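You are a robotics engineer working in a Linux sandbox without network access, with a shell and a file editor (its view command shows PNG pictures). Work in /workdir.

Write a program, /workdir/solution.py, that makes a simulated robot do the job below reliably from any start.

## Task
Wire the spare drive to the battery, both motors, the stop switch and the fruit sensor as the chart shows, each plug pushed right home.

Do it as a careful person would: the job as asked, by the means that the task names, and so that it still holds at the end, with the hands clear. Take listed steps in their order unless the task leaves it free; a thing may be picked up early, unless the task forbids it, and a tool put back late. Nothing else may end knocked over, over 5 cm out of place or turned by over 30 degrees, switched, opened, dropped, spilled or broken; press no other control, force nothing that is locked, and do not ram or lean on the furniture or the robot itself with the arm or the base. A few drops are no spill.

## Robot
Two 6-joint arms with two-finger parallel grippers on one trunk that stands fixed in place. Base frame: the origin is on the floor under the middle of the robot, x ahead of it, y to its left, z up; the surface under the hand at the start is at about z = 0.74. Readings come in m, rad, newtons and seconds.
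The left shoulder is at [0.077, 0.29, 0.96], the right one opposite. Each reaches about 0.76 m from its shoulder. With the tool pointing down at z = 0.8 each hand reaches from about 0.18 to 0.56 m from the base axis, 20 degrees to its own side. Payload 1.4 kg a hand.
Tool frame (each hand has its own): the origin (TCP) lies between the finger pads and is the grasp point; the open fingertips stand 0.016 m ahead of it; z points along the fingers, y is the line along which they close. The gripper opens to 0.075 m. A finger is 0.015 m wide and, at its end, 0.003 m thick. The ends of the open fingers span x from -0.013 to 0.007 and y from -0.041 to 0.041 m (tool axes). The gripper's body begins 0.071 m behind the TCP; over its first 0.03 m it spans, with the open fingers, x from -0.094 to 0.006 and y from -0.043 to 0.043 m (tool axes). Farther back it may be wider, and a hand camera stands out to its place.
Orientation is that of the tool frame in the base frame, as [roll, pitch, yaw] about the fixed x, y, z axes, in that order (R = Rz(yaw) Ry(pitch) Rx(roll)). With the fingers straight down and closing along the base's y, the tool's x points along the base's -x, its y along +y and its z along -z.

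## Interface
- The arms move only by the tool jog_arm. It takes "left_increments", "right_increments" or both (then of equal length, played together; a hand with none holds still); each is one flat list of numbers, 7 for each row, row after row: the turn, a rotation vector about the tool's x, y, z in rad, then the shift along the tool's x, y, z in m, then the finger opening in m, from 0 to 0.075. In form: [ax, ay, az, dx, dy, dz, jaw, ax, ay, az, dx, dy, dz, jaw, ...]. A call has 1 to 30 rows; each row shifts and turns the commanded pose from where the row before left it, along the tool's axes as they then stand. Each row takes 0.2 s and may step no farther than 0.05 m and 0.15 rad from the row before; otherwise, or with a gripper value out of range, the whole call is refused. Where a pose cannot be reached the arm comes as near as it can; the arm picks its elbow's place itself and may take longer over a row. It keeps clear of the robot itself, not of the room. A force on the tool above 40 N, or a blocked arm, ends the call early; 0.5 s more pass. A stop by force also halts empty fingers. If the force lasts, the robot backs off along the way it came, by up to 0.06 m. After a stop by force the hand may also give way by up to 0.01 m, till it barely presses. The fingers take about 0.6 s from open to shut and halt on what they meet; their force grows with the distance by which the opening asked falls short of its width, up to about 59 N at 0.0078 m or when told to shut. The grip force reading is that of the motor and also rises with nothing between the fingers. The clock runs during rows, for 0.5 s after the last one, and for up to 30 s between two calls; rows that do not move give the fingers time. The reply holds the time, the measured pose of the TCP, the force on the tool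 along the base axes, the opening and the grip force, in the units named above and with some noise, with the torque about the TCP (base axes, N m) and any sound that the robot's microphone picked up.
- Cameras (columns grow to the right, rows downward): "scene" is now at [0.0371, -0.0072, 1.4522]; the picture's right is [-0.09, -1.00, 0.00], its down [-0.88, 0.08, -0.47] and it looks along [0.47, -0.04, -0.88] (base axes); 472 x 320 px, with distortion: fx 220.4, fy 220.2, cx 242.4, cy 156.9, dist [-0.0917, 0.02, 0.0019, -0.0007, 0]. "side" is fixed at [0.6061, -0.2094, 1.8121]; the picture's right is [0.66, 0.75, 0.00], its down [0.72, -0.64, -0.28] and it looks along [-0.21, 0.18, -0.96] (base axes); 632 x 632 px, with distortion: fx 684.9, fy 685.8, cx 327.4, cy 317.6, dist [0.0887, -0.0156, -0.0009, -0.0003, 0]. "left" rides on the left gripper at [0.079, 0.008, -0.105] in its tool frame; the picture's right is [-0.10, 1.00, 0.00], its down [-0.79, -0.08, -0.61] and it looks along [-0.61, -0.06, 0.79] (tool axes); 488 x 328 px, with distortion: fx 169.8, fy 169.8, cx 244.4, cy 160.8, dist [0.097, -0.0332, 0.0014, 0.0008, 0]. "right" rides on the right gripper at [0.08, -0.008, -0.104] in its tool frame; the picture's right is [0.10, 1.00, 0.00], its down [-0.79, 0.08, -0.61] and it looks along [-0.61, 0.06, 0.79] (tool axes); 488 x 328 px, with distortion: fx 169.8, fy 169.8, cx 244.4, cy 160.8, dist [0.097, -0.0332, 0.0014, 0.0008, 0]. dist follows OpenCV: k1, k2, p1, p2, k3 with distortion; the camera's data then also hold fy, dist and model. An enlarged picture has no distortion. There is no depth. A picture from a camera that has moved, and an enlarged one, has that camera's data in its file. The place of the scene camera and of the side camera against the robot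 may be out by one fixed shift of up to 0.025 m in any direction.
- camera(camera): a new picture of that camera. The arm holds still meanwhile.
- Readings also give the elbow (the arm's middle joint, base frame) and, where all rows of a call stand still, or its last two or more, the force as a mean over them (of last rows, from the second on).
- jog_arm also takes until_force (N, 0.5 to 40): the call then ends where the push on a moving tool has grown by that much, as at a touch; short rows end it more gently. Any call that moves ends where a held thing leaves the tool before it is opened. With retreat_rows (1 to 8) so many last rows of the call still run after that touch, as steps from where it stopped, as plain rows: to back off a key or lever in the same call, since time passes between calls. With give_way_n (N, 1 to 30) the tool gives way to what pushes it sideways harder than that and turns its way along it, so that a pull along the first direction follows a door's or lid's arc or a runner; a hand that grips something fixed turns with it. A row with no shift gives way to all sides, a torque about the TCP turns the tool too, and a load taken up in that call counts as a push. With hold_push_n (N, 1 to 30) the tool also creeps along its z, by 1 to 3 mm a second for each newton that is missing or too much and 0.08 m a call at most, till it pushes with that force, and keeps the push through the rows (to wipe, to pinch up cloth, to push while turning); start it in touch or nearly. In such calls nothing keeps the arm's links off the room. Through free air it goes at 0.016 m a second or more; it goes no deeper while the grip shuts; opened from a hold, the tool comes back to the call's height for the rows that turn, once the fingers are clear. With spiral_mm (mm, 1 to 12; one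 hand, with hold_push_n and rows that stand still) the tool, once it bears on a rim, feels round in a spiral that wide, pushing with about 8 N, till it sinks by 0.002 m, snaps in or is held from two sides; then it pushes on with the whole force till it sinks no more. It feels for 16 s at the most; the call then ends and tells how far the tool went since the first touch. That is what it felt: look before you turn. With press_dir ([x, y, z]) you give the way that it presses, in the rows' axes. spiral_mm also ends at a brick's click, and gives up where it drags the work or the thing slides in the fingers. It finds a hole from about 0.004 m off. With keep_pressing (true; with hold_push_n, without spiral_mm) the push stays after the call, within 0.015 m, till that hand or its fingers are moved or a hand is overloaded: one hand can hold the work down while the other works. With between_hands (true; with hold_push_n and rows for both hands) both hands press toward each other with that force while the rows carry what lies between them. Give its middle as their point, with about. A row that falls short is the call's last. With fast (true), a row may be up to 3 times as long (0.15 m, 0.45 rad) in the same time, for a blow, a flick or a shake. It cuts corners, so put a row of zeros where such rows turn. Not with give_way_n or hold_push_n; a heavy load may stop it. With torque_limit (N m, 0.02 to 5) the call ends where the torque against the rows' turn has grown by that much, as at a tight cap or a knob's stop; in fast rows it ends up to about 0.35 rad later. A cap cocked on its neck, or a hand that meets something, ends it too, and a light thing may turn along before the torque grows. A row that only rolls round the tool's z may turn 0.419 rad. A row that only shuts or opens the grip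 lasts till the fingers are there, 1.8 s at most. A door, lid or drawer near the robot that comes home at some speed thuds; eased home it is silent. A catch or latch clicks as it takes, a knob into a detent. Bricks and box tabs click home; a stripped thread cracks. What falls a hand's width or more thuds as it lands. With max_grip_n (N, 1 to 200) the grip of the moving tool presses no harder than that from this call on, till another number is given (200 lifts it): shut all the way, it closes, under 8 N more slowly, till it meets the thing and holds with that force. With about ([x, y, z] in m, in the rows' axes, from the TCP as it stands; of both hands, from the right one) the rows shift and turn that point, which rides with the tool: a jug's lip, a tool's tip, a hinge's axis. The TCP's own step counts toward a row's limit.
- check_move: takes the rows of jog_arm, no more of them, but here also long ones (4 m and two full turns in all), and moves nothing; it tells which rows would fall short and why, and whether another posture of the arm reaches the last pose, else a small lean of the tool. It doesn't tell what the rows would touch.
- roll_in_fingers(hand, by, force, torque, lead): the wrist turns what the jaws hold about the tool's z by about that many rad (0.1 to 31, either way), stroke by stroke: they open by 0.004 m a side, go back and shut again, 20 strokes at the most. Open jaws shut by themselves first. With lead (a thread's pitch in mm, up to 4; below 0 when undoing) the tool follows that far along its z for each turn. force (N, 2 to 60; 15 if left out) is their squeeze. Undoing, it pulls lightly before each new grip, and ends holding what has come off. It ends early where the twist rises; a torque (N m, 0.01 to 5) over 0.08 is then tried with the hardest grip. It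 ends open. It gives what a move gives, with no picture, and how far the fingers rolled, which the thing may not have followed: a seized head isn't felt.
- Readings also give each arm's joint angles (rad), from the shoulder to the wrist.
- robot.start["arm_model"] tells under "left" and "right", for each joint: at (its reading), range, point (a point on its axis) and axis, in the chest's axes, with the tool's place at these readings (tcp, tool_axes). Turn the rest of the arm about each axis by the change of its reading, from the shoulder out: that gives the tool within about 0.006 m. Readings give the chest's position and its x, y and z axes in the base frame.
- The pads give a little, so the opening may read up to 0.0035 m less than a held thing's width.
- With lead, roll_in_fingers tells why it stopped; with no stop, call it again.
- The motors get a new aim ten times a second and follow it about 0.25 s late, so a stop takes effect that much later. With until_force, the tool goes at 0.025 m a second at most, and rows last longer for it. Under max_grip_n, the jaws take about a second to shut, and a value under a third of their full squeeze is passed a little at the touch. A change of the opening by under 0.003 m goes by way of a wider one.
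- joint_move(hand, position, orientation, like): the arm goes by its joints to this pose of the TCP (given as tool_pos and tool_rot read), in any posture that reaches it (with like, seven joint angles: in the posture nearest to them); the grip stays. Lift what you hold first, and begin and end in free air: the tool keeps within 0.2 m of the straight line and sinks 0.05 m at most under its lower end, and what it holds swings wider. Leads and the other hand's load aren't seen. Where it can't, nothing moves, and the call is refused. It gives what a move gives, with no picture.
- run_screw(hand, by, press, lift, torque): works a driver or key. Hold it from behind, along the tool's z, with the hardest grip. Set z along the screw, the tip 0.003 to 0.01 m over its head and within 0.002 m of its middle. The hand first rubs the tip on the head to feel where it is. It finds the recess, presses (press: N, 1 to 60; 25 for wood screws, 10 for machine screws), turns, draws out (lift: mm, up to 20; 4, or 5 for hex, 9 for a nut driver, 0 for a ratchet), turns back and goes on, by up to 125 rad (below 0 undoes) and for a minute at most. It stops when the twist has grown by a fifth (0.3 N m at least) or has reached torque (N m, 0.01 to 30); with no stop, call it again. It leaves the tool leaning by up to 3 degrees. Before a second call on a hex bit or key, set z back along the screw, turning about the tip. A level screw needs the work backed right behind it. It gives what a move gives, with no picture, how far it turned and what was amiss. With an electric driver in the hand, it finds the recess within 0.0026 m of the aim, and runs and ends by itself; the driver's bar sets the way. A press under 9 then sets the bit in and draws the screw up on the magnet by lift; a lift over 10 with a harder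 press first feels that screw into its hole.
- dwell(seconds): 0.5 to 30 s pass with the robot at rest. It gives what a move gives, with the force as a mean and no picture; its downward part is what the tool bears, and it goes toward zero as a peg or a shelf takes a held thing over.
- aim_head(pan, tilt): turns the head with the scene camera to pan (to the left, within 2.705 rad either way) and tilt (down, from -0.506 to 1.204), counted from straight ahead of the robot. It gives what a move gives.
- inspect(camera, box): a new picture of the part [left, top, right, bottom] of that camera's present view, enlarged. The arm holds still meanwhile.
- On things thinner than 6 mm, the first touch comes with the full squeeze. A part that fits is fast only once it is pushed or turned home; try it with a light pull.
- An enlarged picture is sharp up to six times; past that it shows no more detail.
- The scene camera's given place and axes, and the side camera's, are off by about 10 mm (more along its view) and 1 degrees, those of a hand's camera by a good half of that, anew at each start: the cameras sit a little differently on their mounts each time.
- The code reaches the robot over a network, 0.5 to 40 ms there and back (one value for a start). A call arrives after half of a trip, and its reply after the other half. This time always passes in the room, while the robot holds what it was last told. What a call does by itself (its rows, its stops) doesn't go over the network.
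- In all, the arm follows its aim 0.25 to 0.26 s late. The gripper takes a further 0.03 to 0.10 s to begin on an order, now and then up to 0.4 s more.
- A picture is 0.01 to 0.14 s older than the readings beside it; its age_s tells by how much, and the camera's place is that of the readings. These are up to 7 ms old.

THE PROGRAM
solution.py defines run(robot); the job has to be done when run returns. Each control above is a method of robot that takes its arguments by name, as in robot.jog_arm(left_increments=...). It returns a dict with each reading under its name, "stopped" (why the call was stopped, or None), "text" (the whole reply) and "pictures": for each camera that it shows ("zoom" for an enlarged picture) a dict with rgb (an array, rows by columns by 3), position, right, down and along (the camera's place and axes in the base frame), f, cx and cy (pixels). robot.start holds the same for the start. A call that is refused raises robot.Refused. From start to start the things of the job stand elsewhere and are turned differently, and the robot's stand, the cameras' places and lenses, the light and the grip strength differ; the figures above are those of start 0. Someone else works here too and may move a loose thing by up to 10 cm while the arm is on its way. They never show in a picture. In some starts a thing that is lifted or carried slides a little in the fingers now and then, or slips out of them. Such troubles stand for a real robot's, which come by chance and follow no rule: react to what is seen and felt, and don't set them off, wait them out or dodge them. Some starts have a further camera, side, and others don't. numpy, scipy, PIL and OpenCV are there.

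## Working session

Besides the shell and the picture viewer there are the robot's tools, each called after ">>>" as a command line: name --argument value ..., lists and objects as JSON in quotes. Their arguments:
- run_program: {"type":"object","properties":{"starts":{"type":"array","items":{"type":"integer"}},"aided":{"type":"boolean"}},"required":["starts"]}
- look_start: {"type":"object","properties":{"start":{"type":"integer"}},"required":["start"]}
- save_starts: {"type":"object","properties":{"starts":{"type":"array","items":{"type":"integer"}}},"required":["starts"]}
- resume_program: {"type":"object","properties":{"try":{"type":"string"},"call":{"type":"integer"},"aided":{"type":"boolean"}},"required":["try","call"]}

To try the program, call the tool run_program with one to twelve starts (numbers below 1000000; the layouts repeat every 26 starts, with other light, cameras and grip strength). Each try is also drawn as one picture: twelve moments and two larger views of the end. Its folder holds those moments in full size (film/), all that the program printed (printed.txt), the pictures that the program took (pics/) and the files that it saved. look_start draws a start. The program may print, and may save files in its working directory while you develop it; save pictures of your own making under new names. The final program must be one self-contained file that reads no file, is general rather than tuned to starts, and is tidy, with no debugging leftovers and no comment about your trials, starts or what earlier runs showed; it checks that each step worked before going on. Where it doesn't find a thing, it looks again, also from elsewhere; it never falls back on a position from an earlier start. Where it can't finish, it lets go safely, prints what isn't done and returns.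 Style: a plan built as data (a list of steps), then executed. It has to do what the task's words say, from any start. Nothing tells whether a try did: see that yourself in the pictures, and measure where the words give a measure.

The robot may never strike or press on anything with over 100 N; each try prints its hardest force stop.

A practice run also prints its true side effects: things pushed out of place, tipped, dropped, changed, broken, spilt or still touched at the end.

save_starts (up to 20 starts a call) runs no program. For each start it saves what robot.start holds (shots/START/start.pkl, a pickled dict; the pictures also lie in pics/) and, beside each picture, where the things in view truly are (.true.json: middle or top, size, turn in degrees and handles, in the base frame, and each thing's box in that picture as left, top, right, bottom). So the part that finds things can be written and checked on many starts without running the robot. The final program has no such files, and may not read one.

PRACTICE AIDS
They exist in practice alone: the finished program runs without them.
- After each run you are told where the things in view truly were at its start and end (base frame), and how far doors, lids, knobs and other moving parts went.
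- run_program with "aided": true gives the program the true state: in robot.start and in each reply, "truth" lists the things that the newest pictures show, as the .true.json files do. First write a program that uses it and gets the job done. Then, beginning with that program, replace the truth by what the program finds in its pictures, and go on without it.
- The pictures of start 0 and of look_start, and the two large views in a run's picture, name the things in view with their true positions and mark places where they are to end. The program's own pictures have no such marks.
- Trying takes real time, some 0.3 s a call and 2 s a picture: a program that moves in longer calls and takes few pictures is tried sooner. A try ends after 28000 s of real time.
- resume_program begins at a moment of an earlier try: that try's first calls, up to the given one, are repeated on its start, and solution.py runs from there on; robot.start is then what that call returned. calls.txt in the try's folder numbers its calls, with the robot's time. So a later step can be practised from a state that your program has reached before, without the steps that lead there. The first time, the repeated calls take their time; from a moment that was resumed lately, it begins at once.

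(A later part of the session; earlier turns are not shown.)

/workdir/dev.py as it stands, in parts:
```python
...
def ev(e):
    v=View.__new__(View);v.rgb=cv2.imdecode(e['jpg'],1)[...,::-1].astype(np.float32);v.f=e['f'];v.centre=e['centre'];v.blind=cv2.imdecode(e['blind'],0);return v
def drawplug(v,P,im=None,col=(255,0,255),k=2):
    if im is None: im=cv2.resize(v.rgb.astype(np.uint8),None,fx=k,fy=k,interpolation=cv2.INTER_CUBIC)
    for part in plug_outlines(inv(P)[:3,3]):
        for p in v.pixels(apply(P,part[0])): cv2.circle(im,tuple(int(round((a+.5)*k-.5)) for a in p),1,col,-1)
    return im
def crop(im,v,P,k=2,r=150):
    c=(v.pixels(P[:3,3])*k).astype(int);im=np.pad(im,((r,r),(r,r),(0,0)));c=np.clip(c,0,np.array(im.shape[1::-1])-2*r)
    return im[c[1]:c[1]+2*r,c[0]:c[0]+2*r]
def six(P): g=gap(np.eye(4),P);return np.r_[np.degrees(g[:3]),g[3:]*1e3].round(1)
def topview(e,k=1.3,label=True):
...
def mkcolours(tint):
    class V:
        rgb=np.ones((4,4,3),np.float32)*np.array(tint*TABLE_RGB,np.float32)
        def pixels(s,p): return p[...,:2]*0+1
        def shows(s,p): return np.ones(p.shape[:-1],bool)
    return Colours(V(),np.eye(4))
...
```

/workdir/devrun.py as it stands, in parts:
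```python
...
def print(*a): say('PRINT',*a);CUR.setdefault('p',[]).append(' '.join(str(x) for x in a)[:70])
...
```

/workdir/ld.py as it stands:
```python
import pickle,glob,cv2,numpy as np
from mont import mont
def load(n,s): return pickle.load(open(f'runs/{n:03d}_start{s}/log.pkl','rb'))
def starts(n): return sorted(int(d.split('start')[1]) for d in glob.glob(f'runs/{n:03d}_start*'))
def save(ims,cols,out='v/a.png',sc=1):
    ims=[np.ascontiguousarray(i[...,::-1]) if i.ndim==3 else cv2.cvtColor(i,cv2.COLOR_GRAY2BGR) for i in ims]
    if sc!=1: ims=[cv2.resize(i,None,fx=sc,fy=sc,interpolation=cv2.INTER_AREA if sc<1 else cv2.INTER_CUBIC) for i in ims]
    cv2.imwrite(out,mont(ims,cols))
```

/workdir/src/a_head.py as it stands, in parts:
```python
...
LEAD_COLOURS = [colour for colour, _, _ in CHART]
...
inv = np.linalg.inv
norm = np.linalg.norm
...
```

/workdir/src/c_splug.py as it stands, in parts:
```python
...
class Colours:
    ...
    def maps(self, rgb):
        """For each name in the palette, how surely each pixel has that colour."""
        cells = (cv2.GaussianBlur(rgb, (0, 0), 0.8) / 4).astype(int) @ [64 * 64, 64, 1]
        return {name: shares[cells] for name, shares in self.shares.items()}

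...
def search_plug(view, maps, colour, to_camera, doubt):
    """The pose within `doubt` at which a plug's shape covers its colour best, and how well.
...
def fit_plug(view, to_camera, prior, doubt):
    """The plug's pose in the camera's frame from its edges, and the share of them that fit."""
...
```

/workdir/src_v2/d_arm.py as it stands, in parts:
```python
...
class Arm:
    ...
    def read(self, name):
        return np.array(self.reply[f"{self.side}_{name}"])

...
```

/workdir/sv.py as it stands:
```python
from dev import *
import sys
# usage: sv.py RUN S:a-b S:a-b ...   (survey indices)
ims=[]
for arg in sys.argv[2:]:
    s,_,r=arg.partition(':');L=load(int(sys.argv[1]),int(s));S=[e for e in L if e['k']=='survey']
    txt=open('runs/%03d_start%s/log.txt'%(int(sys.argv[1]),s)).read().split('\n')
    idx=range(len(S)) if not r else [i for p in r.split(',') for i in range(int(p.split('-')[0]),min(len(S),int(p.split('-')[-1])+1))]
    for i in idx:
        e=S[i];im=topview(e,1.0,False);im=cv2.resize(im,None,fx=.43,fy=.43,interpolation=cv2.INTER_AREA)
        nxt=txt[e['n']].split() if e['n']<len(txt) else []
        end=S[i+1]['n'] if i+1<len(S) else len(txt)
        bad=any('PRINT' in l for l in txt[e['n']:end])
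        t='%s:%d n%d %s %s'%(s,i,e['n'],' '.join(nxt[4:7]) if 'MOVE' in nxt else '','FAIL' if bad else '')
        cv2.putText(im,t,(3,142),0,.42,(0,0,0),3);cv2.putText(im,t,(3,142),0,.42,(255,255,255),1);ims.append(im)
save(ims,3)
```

View /workdir/v/a.png

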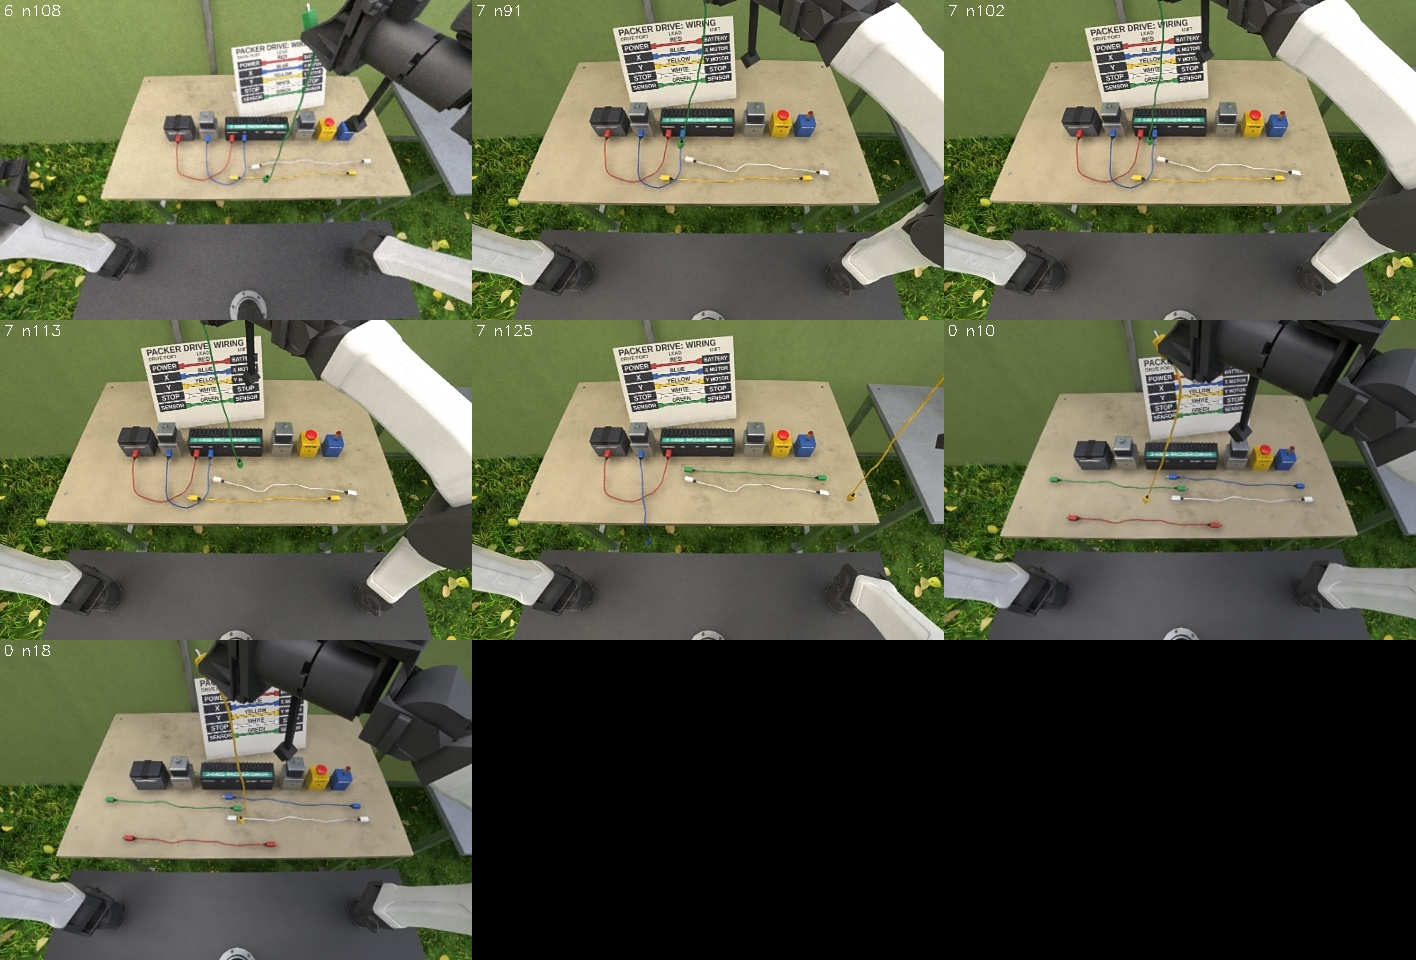

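```bash
cd /workdir && sed -n 102,114p runs/022_start6/log.txt | cut -c1-150; cat > t27.py <<'E'
from dev import *
import re,sys
run=int(sys.argv[1])
for s in starts(run):
    L=load(run,s);S=[e for e in L if e['k']=='survey'];txt=open('runs/%03d_start%d/log.txt'%(run,s)).read().split('\n')
    for a,b in zip(S,S[1:]):
        l=txt[a['n']]
        if 'MOVE' not in l or l.endswith('None') or any('PRINT' in x for x in txt[a['n']:b['n']]): continue
        w=l.split();col=w[6];ar=[np.array(x.split(),float) for x in re.findall(r'\[([^\]]*)\]',l)];P=ar[-1][2:]
        pl=[six(p[1]) for p in b['loose'] if p[0]==col]
        if not pl: print(s,a['n'],'lost');continue
        q=min(pl,key=lambda p:norm(p[3:5]-P));print(s,a['n'],w[4][:3],w[5][0],col,'g',w[w.index('grasp')+1],'P',P,'err',(q[3:5]-P).round(),'hd',round(q[2]),end=' | ' if 0 else '\n')
E
python t27.py 22 | awk '{printf "%s%s", $0, (NR%2?"  |  ":"\n")}' | sed 's/  */ /g'
cat > t25.py <<'E'
from dev import *
L=load(22,7);ims=[]
for e in L:
    if e['k']=='plug' and 117<=e['n']<=123: ims.append(ev(e).rgb.astype(np.uint8))
e=[e for e in L if e['k']=='survey'][7];im=topview(e,2.5,False);ims.append(im[450:778,1050:1538])
save(ims,2)
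E
python t25.py
```

```text
101 MOVE call 301 lay_down right green [   4  -11 -105 -105  -42    8] cov [] grasp 2.5 -> None [ -90 -200 -520] [-125  -40 -200  -50]
102    plug [  -0.9    0.  -104.  -106.5  -45.3    7.7] tool z 89.4
103    plug [  -1.3    0.8 -104.  -105.3  -44.8    8.8] tool z 50.3
104    plug [  -1.4    0.8 -104.  -106.2  -44.8    8.8] tool z 38.6
105    width 0.0152
106    gripped 0.0152 [-107.9  -37.4   22. ]
107    aloft F [ 1.5 -0.3  1.3]
108    TEXT heard: thud, thud
109     weak find 75 red 0.48 0.99 True
110     weak find 76 blue 0.59 0.88 True
111     weak find 77 blue 0.56 1.00 True
112     weak find 78 red 0.66 1.00 True
113 survey t=434 cpu=26 [0.5, 0.5, -0.1, -0.7]  4 MISSING
0 3 lay r yellow g 0.0 P [-160. -10.] err [-35. -17.] hd 64 | 0 11 lay r yellow g 0.0 P [-160. 10.] err [-37. -17.] hd 66
0 19 lay r yellow g 0.0 P [-160. 30.] err [-42. -21.] hd 74 | 0 27 ins l red g 0.0 P [-130. 500.] err [-20. -47.] hd 87
0 67 ins l blue g 2.7 P [-130. 460.] err [ 18. -27.] hd 70 | 0 108 lay r green g 3.5 P [-80. -50.] err [ 22. -19.] hd 60
0 119 ins r yellow g 0.0 P [-170. -400.] err [-27. 23.] hd -96 | 0 163 lay r green g 0.0 P [-170. 10.] err [-17. -46.] hd 57
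0 176 ins r white g 0.0 P [-130. -460.] err [-17. 22.] hd -85 | 0 229 ins r green g 0.0 P [-130. -520.] err [-36. 70.] hd -86
1 3 lay r yellow g 0.0 P [-170. -10.] err [-34. -20.] hd 76 | 1 11 lay r yellow g 0.0 P [-170. 10.] err [-18. -25.] hd 162
1 98 lay r green g 1.5 P [-200. -50.] err [-33. -0.] hd 104 | 1 185 ins l red g 0.0 P [-130. 500.] err [-18. -56.] hd 64
1 263 lay r yellow g 0.8 P [-170. 30.] err [ 7. -16.] hd 71 | 1 274 lay l blue g 3.5 P [-180. 50.] err [-10. 25.] hd -51
1 298 ins l blue g 0.8 P [-130. 460.] err [ -11. -124.] hd 45 | 1 342 ins r yellow g 0.0 P [-160. -380.] err [-18. 24.] hd -82
1 390 ins r white g 0.0 P [-130. -460.] err [-9. 29.] hd -77 | 1 472 ins r green g 0.0 P [-130. -520.] err [22. 62.] hd -58
2 3 ins l red g 0.0 P [-130. 500.] err [-13. -33.] hd 67 | 2 51 lay l blue g 2.5 P [-150. 10.] err [-54. 26.] hd -92
2 62 ins l blue g 0.0 P [-130. 460.] err [-26. -78.] hd 67 | 2 110 lay r green g 2.5 P [-80. -30.] err [-22. -62.] hd 139
2 123 ins r yellow g 0.0 P [-160. -400.] err [-15. 32.] hd -80 | 2 171 ins r white g 0.0 P [-130. -460.] err [-23. 58.] hd -74
2 319 ins r green g 0.0 P [-130. -520.] err [-47. 42.] hd -85 | 3 3 lay r green g 1.2 P [-100. -10.] err [-22. -2.] hd 81
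3 11 ins l red g 0.8 P [-130. 500.] err [-18. -38.] hd 66 | 3 49 lay l blue g 4.9 P [-100. 50.] err [-13. 7.] hd -59
3 59 ins l blue g 0.0 P [-130. 460.] err [-16. -33.] hd 76 | 3 101 ins r yellow g 0.0 P [-100. -420.] err [-13. 37.] hd -80
3 147 lay r green g 0.0 P [-170. 10.] err [-34. -61.] hd 48 | 3 162 ins r white g 0.8 P [-130. -460.] err [-16. 21.] hd -85
4 3 ins l red g 0.0 P [-130. 500.] err [-37. -11.] hd 85 | 4 137 ins l blue g 0.0 P [-130. 460.] err [-14. -30.] hd 79
4 197 lay l green g 1.5 P [-170. 521.] err [ -10. -146.] hd 84 | 4 210 lay r green g 0.0 P [-130. -50.] err [-20. -2.] hd 87
4 223 ins r yellow g 0.0 P [-120. -400.] err [-12. 18.] hd -81 | 4 271 ins r white g 0.0 P [-110. -460.] err [-7. 30.] hd -69
4 334 ins r green g 0.0 P [-130. -500.] err [-2. 60.] hd -56 | 5 3 ins l red g 0.0 P [-130. 500.] err [-23. -29.] hd 94
5 53 lay r yellow g 0.0 P [-180. -50.] err [ 12. -52.] hd 50 | 5 66 ins l blue g 0.0 P [-140. 460.] err [-101. -57.] hd 93
5 110 lay r green g 6.1 P [-170. 10.] err [-26. -44.] hd 175 | 5 121 lay r green g 0.0 P [-170. 10.] err [-56. -63.] hd 98
5 133 lay r green g 0.0 P [-170. 10.] err [ 21. -29.] hd 32 | 5 144 ins r yellow g 0.0 P [-170. -440.] err [-13. 56.] hd -92
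5 190 ins r white g 0.0 P [-130. -460.] err [-15. 12.] hd -83 | 5 263 ins r green g 0.0 P [-130. -520.] err [-11. 96.] hd -59
6 3 lay l blue g 2.5 P [-140. 50.] err [ 7. 10.] hd -101 | 6 11 lay l blue g 0.0 P [-150. 50.] err [-2. 3.] hd -103
6 19 ins l red g 0.0 P [-80. 500.] err [ -6. -12.] hd 68 | 6 57 ins l blue g 0.0 P [-130. 460.] err [ 10. -64.] hd 72
6 101 lost | 6 114 ins r yellow g 0.0 P [-150. -440.] err [-10. 87.] hd -73
6 162 ins r white g 0.0 P [-130. -460.] err [-16. 26.] hd -83 | 7 3 ins l red g 0.0 P [-130. 500.] err [ 2. -12.] hd 78
7 41 ins l blue g 2.7 P [-130. 460.] err [ 2. -25.] hd 72 | 7 84 lay r green g 2.5 P [-80. -50.] err [-73. -25.] hd 59
7 95 lay r green g 0.0 P [-80. -30.] err [ -8. -80.] hd 29 | 7 106 lay r green g 0.0 P [-80. -10.] err [20. 41.] hd 82
7 117 ins r yellow g 0.0 P [-200. -420.] err [-13. 48.] hd -104 | 7 164 ins r white g 0.0 P [-140. -460.] err [-6. 63.] hd -68
7 223 ins r green g 0.0 P [-130. -520.] err [-24. 79.] hd -60 | 
```

View /workdir/v/a.png

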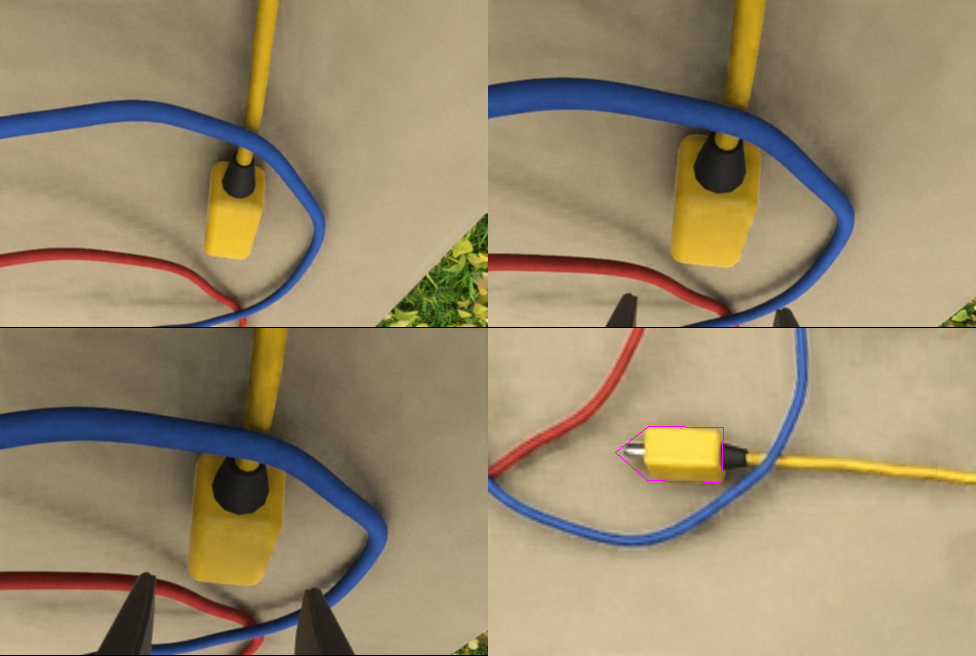

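```bash
cd /workdir && python sv.py 22 0:0-4,7-11 5:2-8 4:2-10 1:1,2,7,8
```

```text
(no output)
```

View /workdir/v/a.png

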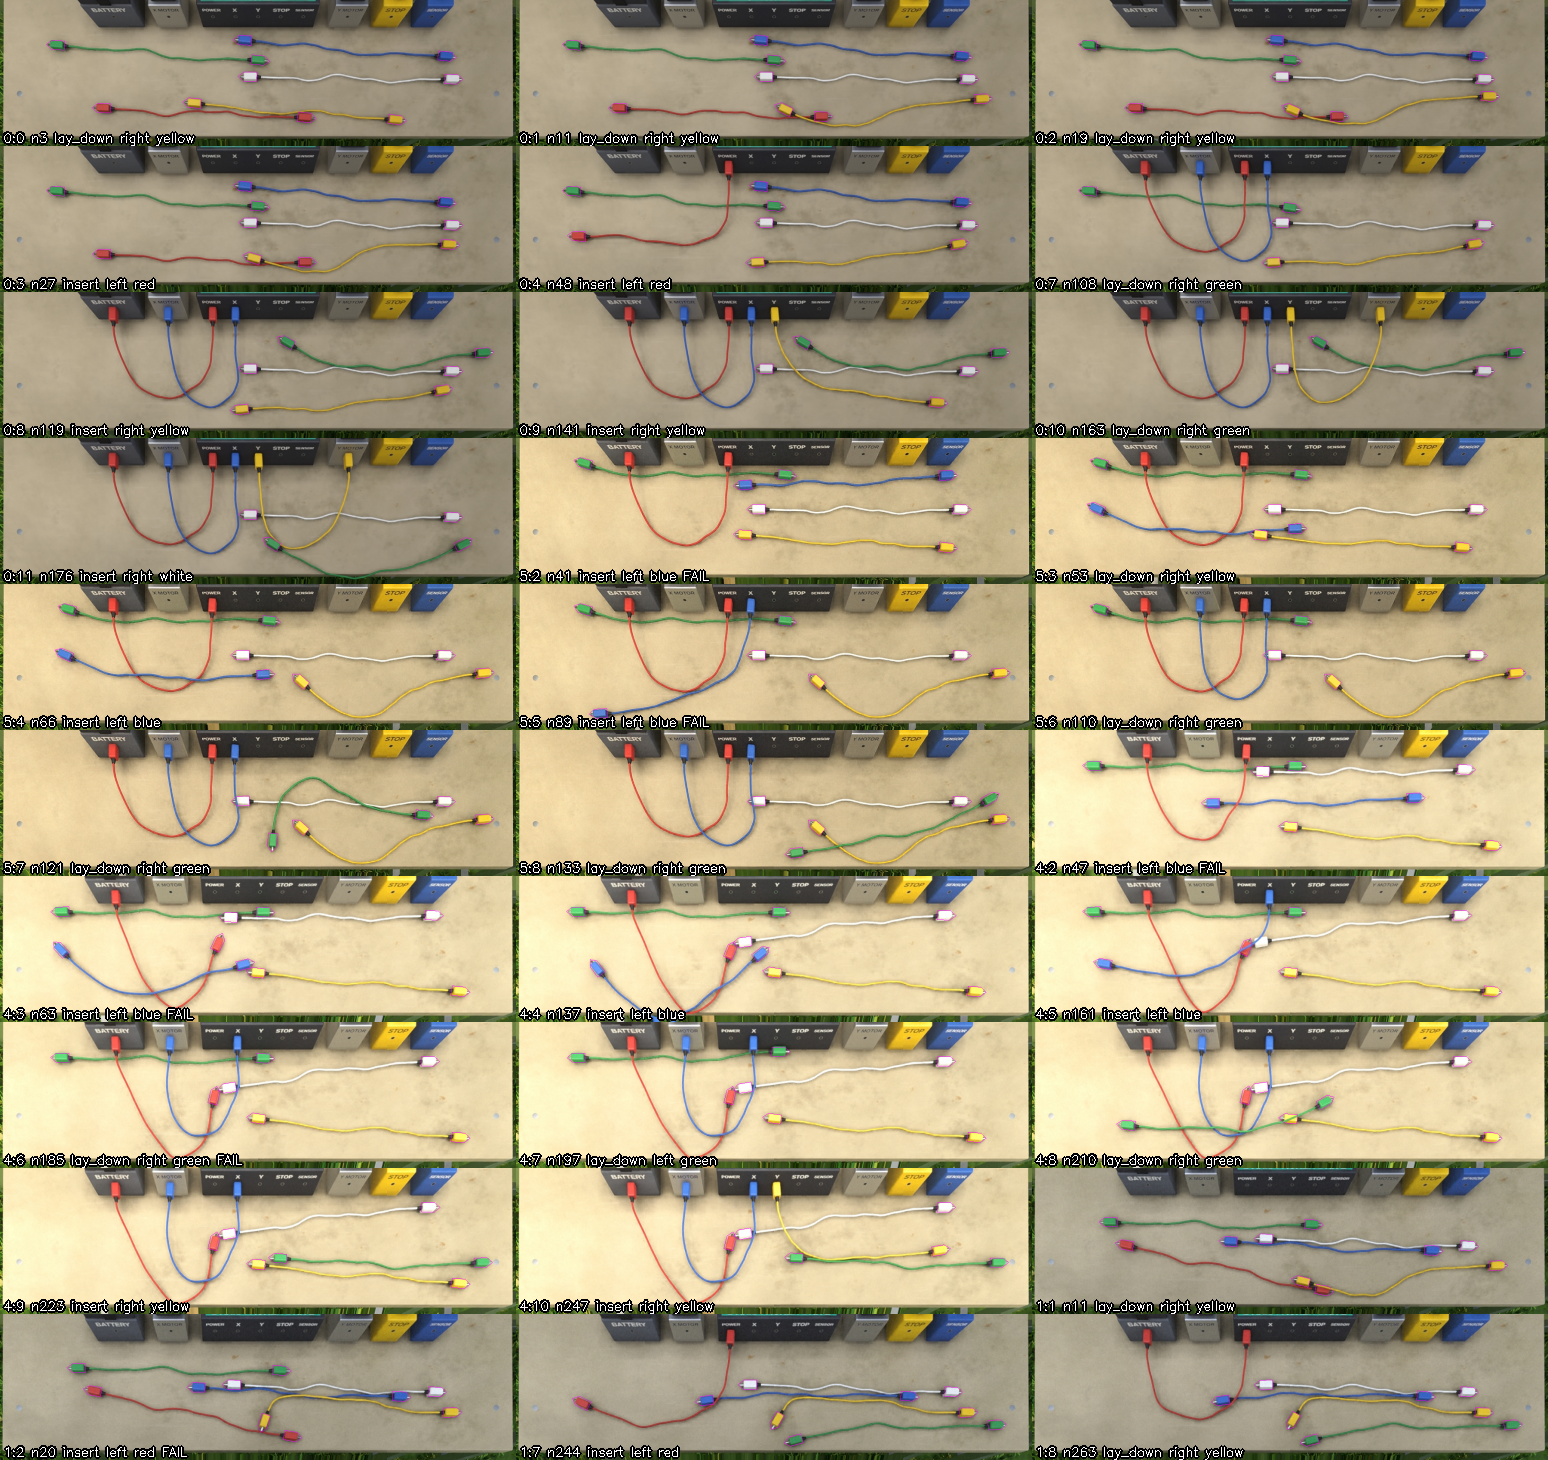

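```bash
cd /workdir && f() { sed -n "$2p" runs/022_start$1/log.txt | sed 's/  */ /g;s/\[ /[/g' | cut -c1-230; }; f 1 21,42; f 1 50,66; echo; f 3 244,259; f 3 281,296
```

```text
20 MOVE call 146 insert left red [-3 -10 -100 -224 -75 8] cov [] grasp 0.0 -> POWER port [-90 -150 80] [-125 378 -130 500]
21 plug [-2.6 -0.8 -97.3 -225.3 -83.3 10.1] tool z 82.8
22 plug [-1.9 -0.3 -97.2 -225.7 -80.9 12. ] tool z 54.8
23 plug [-1.2 -0.8 -97. -225.7 -80.5 12.4] tool z 42.1
24 width 0.015
25 gripped 0.015 [-223.4 -71.2 25.9]
26 aloft F [-0.5 -0.4 -2.2]
27 pin held [-0.2 14.3 -0.6 -0.8 -0. 1.5]
28 pin face [-24.5 1.4 -0.3] -> [-23.6 1.9 -0.8] 7
29 weak find 20 red 0.71 0.73 True
30 pin held [-0.2 14.5 -0.6 -0.9 -0. 1.4]
31 pin [-6.2 -1.3 0.8] -> [-7. -1.9 1.2] F [-2.5 2.4 2.3] 5
32 pin creep [[-15.9, -0.5, 1.7], [-10.7, -2.0, 2.4], [-6.1, -1.3, 0.9], [-8.9, 0.1, -2.7], [-8.8, 0.8, -1.5], [-6.0, -2.4, 0.8], [-5.4, -1.5, 0.6], [-3.5, 0.3, 0.9], [-1.8, -0.3, 1.5], [2.2, 0.3, 2.3]]
33 pin [2.2 0.3 2.3] -> [2.3 0.3 2.4] F [-3. 2. 1.3] 5
34 push [3. -0.2 -1.8] 
35 pin [3.7 1.1 -3.4] -> [3.2 0.6 -3.6] F [-6.4 3.1 2.3] 5
36 push [5. -0.5 3. ] 
37 pin [5.1 1.5 -0.7] -> [3.2 0.5 -3.4] F [-6.1 1.3 -3.7] 5
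38 push [7. -0.6 4.2] 
39 TEXT stopped in row 5 (left hand): the arm was blocked; the commanded pose is now the measured one
40 PRINT Trying again: stopped in row 5 (left hand): the arm was blocked; the commanded pose is now the measured one.
41 weak find 25 red -0.00 0.73 False
49 gripped 0.015 [-150.2 81.7 23.3]
50 aloft F [-1.3 -1. -3.2]
51 pin held [-0.7 14.6 0.1 0.3 -0.2 1.5]
52 pin face [-15.2 -6.9 9.1] -> [-14.8 -6.6 8.7] 6
53 weak find 35 red 0.73 0.68 True
54 pin held [-1.2 14.1 0.7 0.2 -0.4 1.4]
55 pin [-6.9 0.1 2.3] -> [-7.1 -0.2 2.8] F [-1.7 2.3 0.5] 5
56 pin creep [[-14.0, -0.7, 3.1], [-10.4, -0.1, 2.0], [-6.9, 0.2, 1.9], [-6.5, -0.8, 1.0], [-3.9, 0.3, 0.6], [-1.8, -0.2, -0.5], [0.2, 1.5, -1.0], [2.7, -1.2, 1.5]]
57 pin [2.7 -1.2 1.5] -> [2.8 -0.9 1.8] F [-3.1 3.6 0.3] 5
58 push [3. 0.8 -1.6] 
59 pin [3.4 3.5 -4.7] -> [2.8 2.6 -4.8] F [-4.6 2.3 1.7] 5
60 NO ENTRY
61 pin face [-28.6 7.9 -11.4] -> [-28.7 8.4 -13.1] 7
62 weak find 40 red 0.72 0.71 True
63 pin held [-1. 13.7 0.4 0.2 -0.3 1.3]
64 pin [-5.2 -1.3 4.2] -> [-5.1 -1.5 5.4] F [-2.5 1.7 2.3] 5
65 pin creep [[-18.1, 2.2, -3.2], [-13.3, 1.4, -1.2], [-5.2, -1.3, 3.9], [-4.5, 0.0, 1.0], [-2.5, 0.3, -0.8], [-2.2, -0.0, -2.3], [-2.8, -0.3, -1.6], [-0.5, 0.5, -0.9], [2.3, -1.7, -0.8]]

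243 gripped 0.0154 [-197.3 -446.1 23.3]
244 aloft F [-1.5 2.1 -3.5]
245 pin held [2.6 12.8 0.8 0.2 -0. -0.2]
246 pin face [-23.6 -0.4 -0. ] -> [-25. -0.1 -0.4] 0
247 weak find 177 green 0.70 0.68 True
248 pin held [2.2 12.3 1. 0.7 -0.1 -1. ]
249 pin [-7.6 0.5 2.6] -> [-6.8 0.4 2.9] F [-2.9 -0.1 1.8] 0
250 pin creep [[-14.2, 1.7, 4.7], [-11.6, -0.0, 1.5], [-6.8, 0.5, 2.1], [-7.1, 0.7, -0.3], [-5.7, 0.4, -2.1], [-6.8, -0.8, -2.8], [-6.6, -0.5, 0.2], [-1.7, 0.3, 1.0], [-0.1, 1.4, -0.5], [0.1, 1.2, -0.4], [0.4, 0.8, -1.6], [0.2, 0.
251 pin [0.5 -0.2 -1.4] -> [0.2 0.7 -2.3] F [-1.2 1. -1.9] 0
252 push [3. -0.5 1.7] 
253 pin [1.4 -0. -1.1] -> [0.4 0.5 -2.2] F [-5.5 0.6 -3.2] 0
254 push [5. -0.7 2.9] 
255 pin [1.1 0.2 -1.2] -> [0.2 0.5 -2.1] F [-6.6 0.8 -3.5] 0
256 push [7. -0.9 4.1] 
257 TEXT stopped in row 5 (right hand): the arm was blocked; the commanded pose is now the measured one
258 PRINT Trying again: stopped in row 5 (right hand): the arm was blocked; the commanded pose is now the measured one.
280 pin held [-2.4 13. -3.5 1.7 0.3 -0.1]
281 pin [-7.7 2.4 0.6] -> [-7.5 2.8 1. ] F [-2.7 -1.2 1.5] 0
282 pin creep [[-14.6, -0.1, 2.8], [-9.8, -0.5, 2.2], [-6.6, 0.1, 0.1], [-6.1, -1.1, 0.7], [-2.8, 0.7, -0.7], [-1.6, -0.1, -0.9], [-1.2, -0.4, -0.6], [-1.1, -0.4, -1.2], [-0.9, -0.0, -1.8], [-0.9, -0.1, -1.8], [-0.8, -0.2, -2.1], 
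283 pin [-0.7 -3.1 -0.2] -> [-1.3 -3.5 -1. ] F [-0.9 -0.2 -3.1] 0
284 push [3. 1.7 0.5] 
285 pin [-0.6 2.5 0.5] -> [-0. 2.6 -0.2] F [-7.2 -2.5 1.4] 0
286 push [5. -3. 0.3] 
287 pin [-0. -2.9 -0.4] -> [0.2 -0.6 -0.4] F [-8.9 2. 0.3] 0
288 push [7. 1.7 1.1] 
289 pin [1.4 1.3 0.7] -> [0.3 -0.5 -0.4] F [-11.8 -2.7 1. ] 0
290 push [8. 1.7 1.2] 
291 pin [0.7 -0.6 -0.1] -> [0.3 -0.5 -0.3] F [-13.4 -2.3 -0.2] 0
292 push [8. 1.5 1. ] 
293 pin [0.3 -0.6 -0.5] -> [0.2 -0.3 -0.4] F [-15. -3.1 3.2] 0
294 NO ENTRY
295 pin face [-27.3 -8.4 -7.8] -> [-25.7 -9.6 -6.1] 1
```

```bash
cd /workdir && cat > t28.py <<'E'
import re,sys,glob,numpy as np
run=int(sys.argv[1]);out=[]
for f in sorted(glob.glob('runs/%03d_start*/log.txt'%run)):
    s=f.split('start')[1].split('/')[0];T=open(f).read().split('\n');idx=[i for i,l in enumerate(T) if 'MOVE' in l]+[len(T)]
    for a,b in zip(idx,idx[1:]):
        l=T[a];w=l.split()
        if w[4]!='insert': continue
        seg=T[a:b];h=[x for x in seg if 'pin held' in x];num=lambda x:np.array(re.findall(r'\[([^\]]*)\]',x)[0].split(),float)
        ns=[x.split()[-1] for x in seg if 'pin face' in x]
        out.append('%s:%-3d %s%s %s g%s %s pit%3.0f n%s P%d %s'%(s,a,w[5][0],'-' if l.endswith('None') else 'H',w[6][0],w[w.index('grasp')+1],l.split('-> ')[1][:5],num(h[0])[1] if h else 99,ns[0] if ns else '-',sum('push' in x for x in seg),('N'*sum('NO ENTRY' in x for x in seg)+'F'*any('PRINT' in x for x in seg)).ljust(5)))
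for i in range(0,len(out),4): print('|'.join(out[i:i+4]))
E
python t28.py 22
```

```text
0:27  lH r g0.0 POWER pit  0 n8 P2      |0:48  l- r g0.0 batte pit -0 n2 P2      |0:67  lH b g2.7 X por pit  1 n6 P2      |0:88  l- b g0.0 X mot pit  0 n4 P2      
0:119 rH y g0.0 Y por pit  0 n4 P2      |0:141 r- y g0.0 Y mot pit -0 n5 P2      |0:176 rH w g0.0 STOP  pit -3 n2 P2      |0:203 r- w g0.0 stop  pit -1 n3 P2      
0:229 rH g g0.0 SENSO pit -0 n1 P3      |0:256 r- g g0.0 fruit pit -0 n0 P3 F    |1:20  lH r g0.0 POWER pit 14 n7 P3 F    |1:44  lH r g0.0 POWER pit 15 n6 P9 NF   
1:108 lH r g0.0 POWER pit 14 n6 P16 NNNF |1:185 lH r g0.0 POWER pit 14 n7 P12 NN   |1:244 l- r g0.0 batte pit  0 n1 P2      |1:286 lH b g0.0 X por pit 99 n- P0 F    
1:298 lH b g0.8 X por pit -2 n6 P2      |1:320 l- b g0.0 X mot pit -1 n4 P2      |1:342 rH y g0.0 Y por pit  1 n4 P2      |1:366 r- y g0.0 Y mot pit -1 n5 P2      
1:390 rH w g0.0 STOP  pit -0 n3 P2      |1:416 r- w g0.0 stop  pit  9 n2 P3      |1:472 rH g g0.0 SENSO pit  5 n1 P3 F    |2:3   lH r g0.0 POWER pit -0 n8 P3 N    
2:30  l- r g0.0 batte pit -0 n3 P3      |2:62  lH b g0.0 X por pit -0 n6 P3      |2:86  l- b g0.0 X mot pit  0 n4 P3      |2:123 rH y g0.0 Y por pit -0 n4 P2      
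2:147 r- y g0.0 Y mot pit -0 n5 P2      |2:171 rH w g0.0 STOP  pit -1 n2 P2      |2:200 r- w g0.0 stop  pit  1 n3 P2      |2:229 rH g g0.0 SENSO pit 14 n0 P20 NNNNF
2:319 rH g g0.0 SENSO pit  0 n1 P2      |2:347 r- g g0.0 fruit pit  0 n1 P3 F    |3:11  lH r g0.8 POWER pit  0 n8 P2      |3:30  l- r g0.0 batte pit -0 n3 P2      
3:59  lH b g0.0 X por pit -1 n5 P2      |3:80  l- b g0.0 X mot pit  0 n4 P2      |3:101 rH y g0.0 Y por pit  0 n3 P2      |3:124 r- y g0.0 Y mot pit -0 n5 P2      
3:162 rH w g0.8 STOP  pit -2 n2 P2      |3:191 r- w g0.0 stop  pit  0 n2 P2      |3:220 rH g g0.0 SENSO pit 99 n- P0 F    |3:238 rH g g0.8 SENSO pit 13 n0 P3 F    
3:270 rH g g0.0 SENSO pit 14 n0 P20 NNNNF|3:356 rH g g0.0 SENSO pit 13 n0 P8 NF   |3:405 rH g g0.0 SENSO pit 13 n0 P8 NF   |3:454 rH g g0.0 SENSO pit 13 n0 P4 F    
3:488 rH g g0.0 SENSO pit 13 n0 P9 NF   |4:3   lH r g0.0 POWER pit  0 n7 P4      |4:26  l- r g0.0 batte pit -0 n3 P3      |4:47  lH b g1.5 X por pit  0 n- P0 F    
4:63  lH b g0.0 X por pit 13 n6 P16 NNNNF|4:137 lH b g0.0 X por pit -0 n7 P3      |4:161 l- b g0.0 X mot pit  0 n5 P3      |4:223 rH y g0.0 Y por pit -0 n4 P2      
4:247 r- y g0.0 Y mot pit -0 n5 P2      |4:271 rH w g0.0 STOP  pit -6 n4 P3      |4:304 r- w g0.0 stop  pit -0 n3 P2      |4:334 rH g g0.0 SENSO pit -1 n3 P2      
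4:363 r- g g0.0 fruit pit  0 n1 P10 N    |4:414 r- r g0.0 POWER pit -0 n2 P2      |4:442 r- b g0.8 X por pit -1 n1 P3 F    |5:3   lH r g0.0 POWER pit  0 n7 P2      
5:22  l- r g0.0 batte pit  0 n1 P2      |5:41  lH b g2.7 X por pit 99 n- P0 F    |5:66  lH b g0.0 X por pit  1 n5 P2      |5:89  l- b g0.0 X mot pit  0 n4 P2 F    
5:144 rH y g0.0 Y por pit -0 n4 P3      |5:168 r- y g0.0 Y mot pit -4 n5 P2      |5:190 rH w g0.0 STOP  pit  0 n1 P4      |5:221 r- w g0.0 stop  pit  1 n2 P2      
5:247 rH g g0.0 SENSO pit 99 n- P0 F    |5:263 rH g g0.0 SENSO pit 12 n0 P4      |5:294 r- g g0.0 fruit pit  0 n0 P2 F    |6:19  lH r g0.0 POWER pit  0 n7 P2      
6:38  l- r g0.0 batte pit -0 n3 P2      |6:57  lH b g0.0 X por pit -2 n6 P3      |6:80  l- b g0.0 X mot pit -1 n4 P2      |6:114 rH y g0.0 Y por pit -7 n4 P2      
6:137 r- y g0.0 Y mot pit -1 n4 P3      |6:162 rH w g0.0 STOP  pit -3 n2 P2      |6:190 r- w g0.0 stop  pit -0 n3 P2 F    |7:3   lH r g0.0 POWER pit -2 n8 P2      
7:22  l- r g0.0 batte pit -2 n2 P2      |7:41  lH b g2.7 X por pit -0 n5 P3      |7:64  l- b g0.0 X mot pit  0 n4 P2      |7:117 rH y g0.0 Y por pit -4 n4 P2      
7:141 r- y g0.8 Y mot pit  1 n5 P2      |7:164 rH w g0.0 STOP  pit -2 n3 P2      |7:193 r- w g0.0 stop  pit  0 n2 P4      |7:223 rH g g0.0 SENSO pit -2 n2 P2      
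7:249 r- g g0.0 fruit pit  0 n0 P2      
```

```bash
cd /workdir && cat > t25.py <<'E'
from dev import *
ims=[]
for s,n0,n1 in ((1,26,30),(3,244,248),(4,68,74),(0,232,238)):
    L=load(22,s)
    ims+=[cv2.imdecode(e['jpg'],1)[...,::-1] for e in L if e['k']=='snap' and n0<=e['n']<=n1][:1]
    ims+=[ev(e).rgb.astype(np.uint8) for e in L if e['k']=='plug' and n0<e['n']<=n1][-1:]
    ims+=[ev(e['views'][0]).rgb.astype(np.uint8) for e in L if e['k']=='row' and n0<=e['n']<=n1][:1]
save([cv2.resize(i,(488,328)) for i in ims],3)
E
python t25.py
```

```text
(no output)
```

View /workdir/v/a.png

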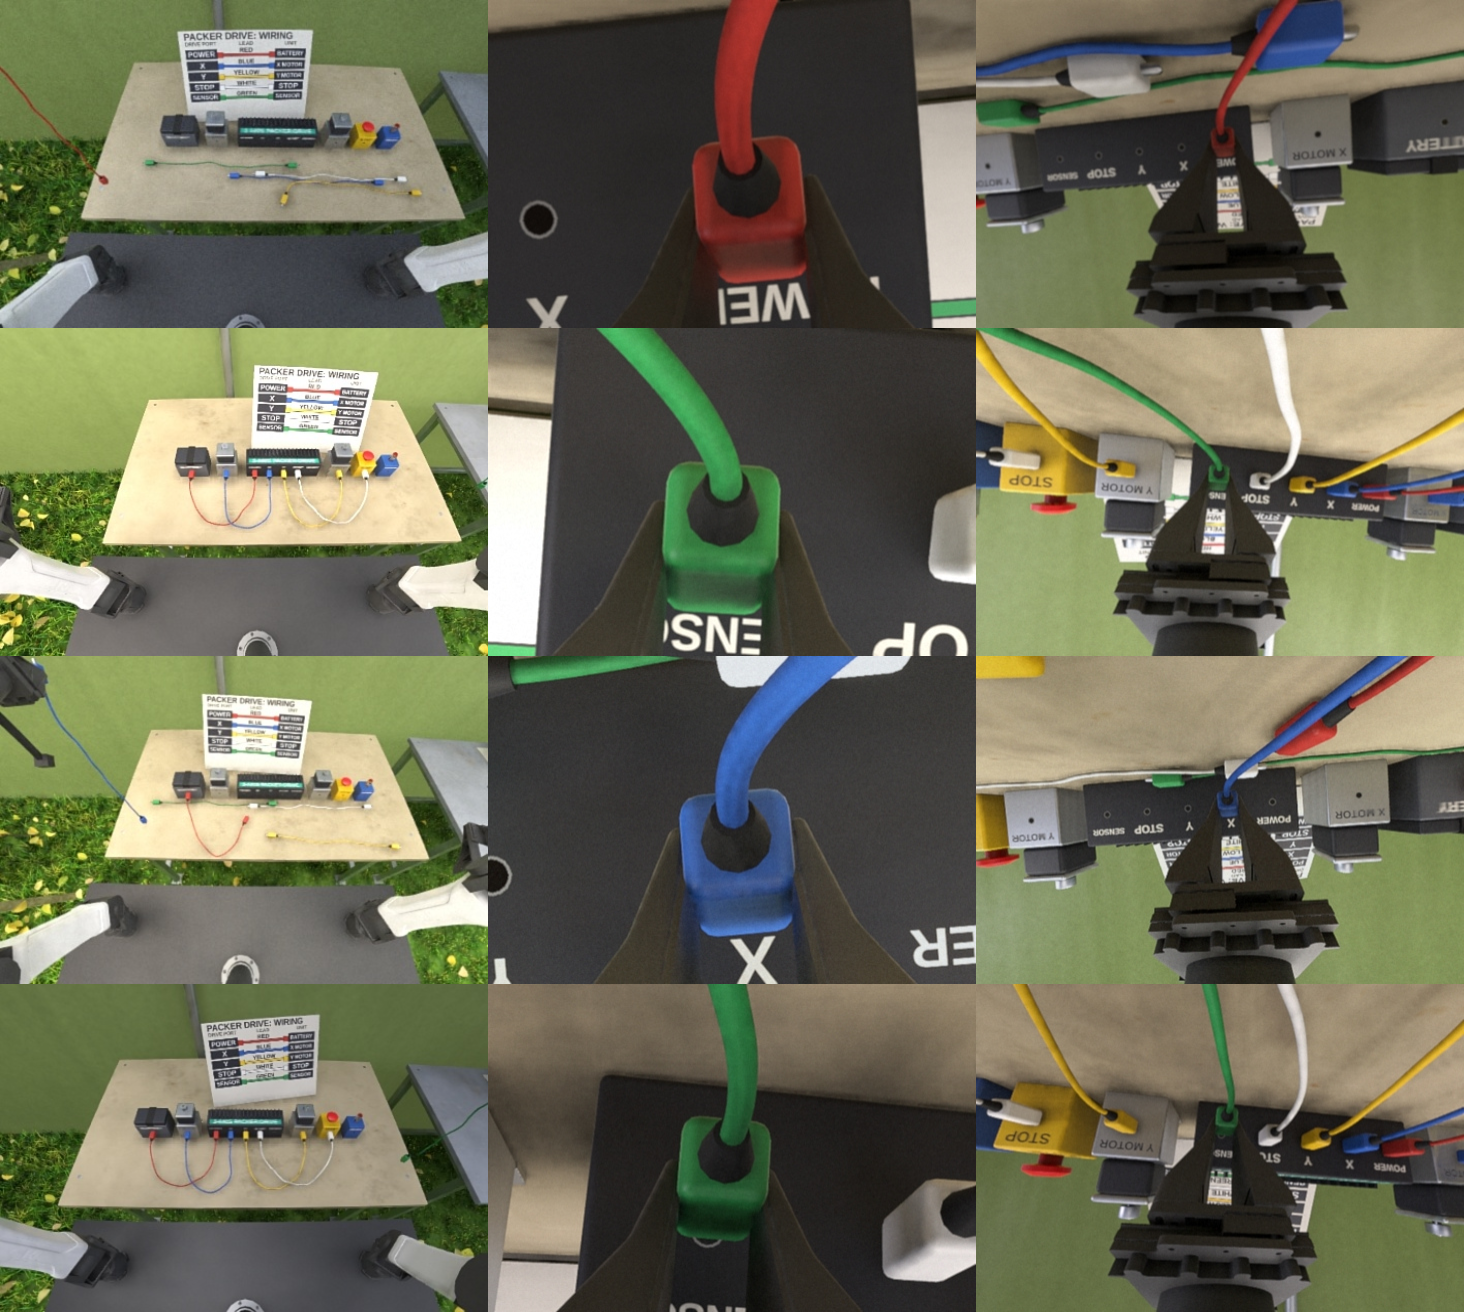

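```bash
cd /workdir && cat > t25.py <<'E'
from dev import *
ims=[]
for s,n0 in ((1,27),(3,245),(4,69),(0,235),(1,421),(6,119)):
    L=load(22,s);txt=open('runs/022_start%d/log.txt'%s).read().split('\n');n=[i for i in range(n0-3,n0+9) if 'pin held' in txt[i]][0]
    e=[e for e in L if e['k']=='plug' and e['n']<=n][-1];v=ev(e);print(s,n,txt[n],'%.2f %.2f'%(e['score'],e['share']),six(inv(e['guess'])@e['found']))
    im=drawplug(v,e['found']);im=drawplug(v,e['guess'],im,(0,255,255));ims.append(crop(im,v,e['found'],r=200))
save(ims,3)
E
python t25.py
```

```text
1 27 27    pin held [-0.2 14.3 -0.6 -0.8 -0.   1.5] 0.83 0.76 [-0.2 14.3  0.6 -2.   0.  -2.4]
3 245 245    pin held [ 2.6 12.8  0.8  0.2 -0.  -0.2] 0.83 0.74 [-1.5 12.8 -2.3 -3.6 -0.7 -1.7]
4 70 70    pin held [ 1.2 13.3  0.5 -2.1  0.1  0.9] 0.83 0.82 [-0.6 13.3 -1.1 -1.1 -0.2 -1. ]
0 236 236    pin held [ 0.3 -0.4  0.2  1.7  0.  -1.4] 0.85 0.92 [-0.1 -0.4 -0.3 -2.1 -0.1  0.1]
1 423 423    pin held [ 3.6  8.6 -5.3 -1.8  3.3  2.8] 0.74 0.76 [-6.1  8.6  1.7  1.1  2.1 -2.1]
6 121 121    pin held [-1.2 -6.8 -0.2  0.1  0.3  0.6] 0.94 0.87 [ 0.8 -6.8  0.9  1.8  0.6  0.7]
```

View /workdir/v/a.png

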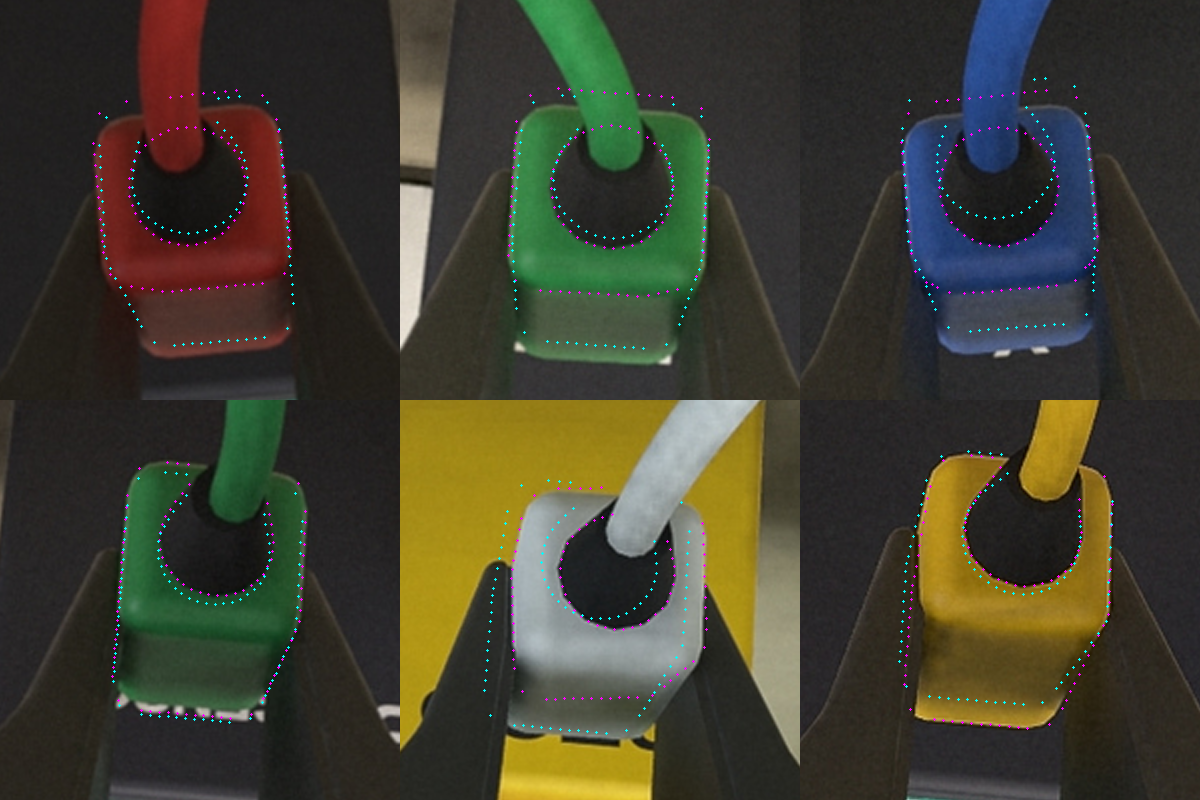

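```bash
cd /workdir && cat > t29.py <<'E'
from dev import *
import sys
rows=[]
for s in starts(22):
    L=load(22,s);txt=open('runs/022_start%d/log.txt'%s).read().split('\n')
    for e in L:
        if e['k']!='plug' or not np.allclose(e['doubt'],[0.12, 0.12, 0.05, 0.004, 0.002, 0.003]): continue
        v=ev(e);C=mkcolours(e['tint']);m=C.maps(v.rgb);g=e['guess'];d=e['doubt'];r=[]
        for k in ([1,1,1,1,1,1],[1,.15,1,1,1,1]):
            f,sc=search_plug(v,m,e['colour'],g,d*k);f,sh=fit_plug(v,f,g,d);r+=[sc,sh,six(inv(g)@f)[1]]
        rows.append([s,e['n'],LEAD_COLOURS.index(e['colour'])]+r)
R=np.array(rows);np.set_printoptions(precision=2)
print(len(R));print(R[(abs(R[:,5]-R[:,8])>1.5)|(abs(R[:,5])>3)|(R[:,4]<.8)])
E
python t29.py
```

```text
89
[[  0.    74.     1.     0.91   0.91   4.2    0.9    0.91   4.2 ]
 [  1.    27.     0.     0.84   0.78  14.3    0.78   0.92  -0.2 ]
 [  1.    51.     0.     0.84   0.78  14.7    0.8    0.8   -4.1 ]
 [  1.   115.     0.     0.8    0.78  14.3    0.72   0.93   0.3 ]
 [  1.   192.     0.     0.78   0.78  14.5    0.74   0.94  -0.2 ]
 [  1.   422.     3.     0.75   0.78   8.5    0.71   0.86  -0.9 ]
 [  1.   479.     4.     0.81   0.76   5.3    0.79   0.92  -0.2 ]
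 [  2.   237.     4.     0.81   0.76  14.1    0.75   0.97   0.2 ]
 [  3.   245.     4.     0.83   0.74  12.8    0.76   0.97  -1.3 ]
 [  3.   277.     4.     0.83   0.74  13.6    0.73   0.94   0.9 ]
 [  3.   363.     4.     0.84   0.76  12.7    0.72   0.97   0.4 ]
 [  3.   412.     4.     0.83   0.74  13.3    0.7    0.97  -0.2 ]
 [  3.   461.     4.     0.85   0.72  13.3    0.71   0.98  -0.2 ]
 [  3.   495.     4.     0.83   0.74  13.1    0.72   0.98  -0.5 ]
 [  4.    70.     1.     0.83   0.82  13.3    0.76   0.93   0.1 ]
 [  4.   281.     3.     0.67   0.75  -6.2    0.63   0.93  -0.6 ]
 [  5.   174.     2.     0.91   0.88  -4.9    0.91   0.88  -4.9 ]
 [  5.   270.     4.     0.82   0.75  11.7    0.8    0.95   0.1 ]
 [  6.   121.     2.     0.94   0.88  -6.8    0.93   0.88  -6.8 ]
 [  7.   125.     2.     0.94   0.98  -4.1    0.93   0.98  -4.1 ]
 [  7.   199.     3.     0.69   0.76  13.7    0.69   0.99  -0.1 ]]
```

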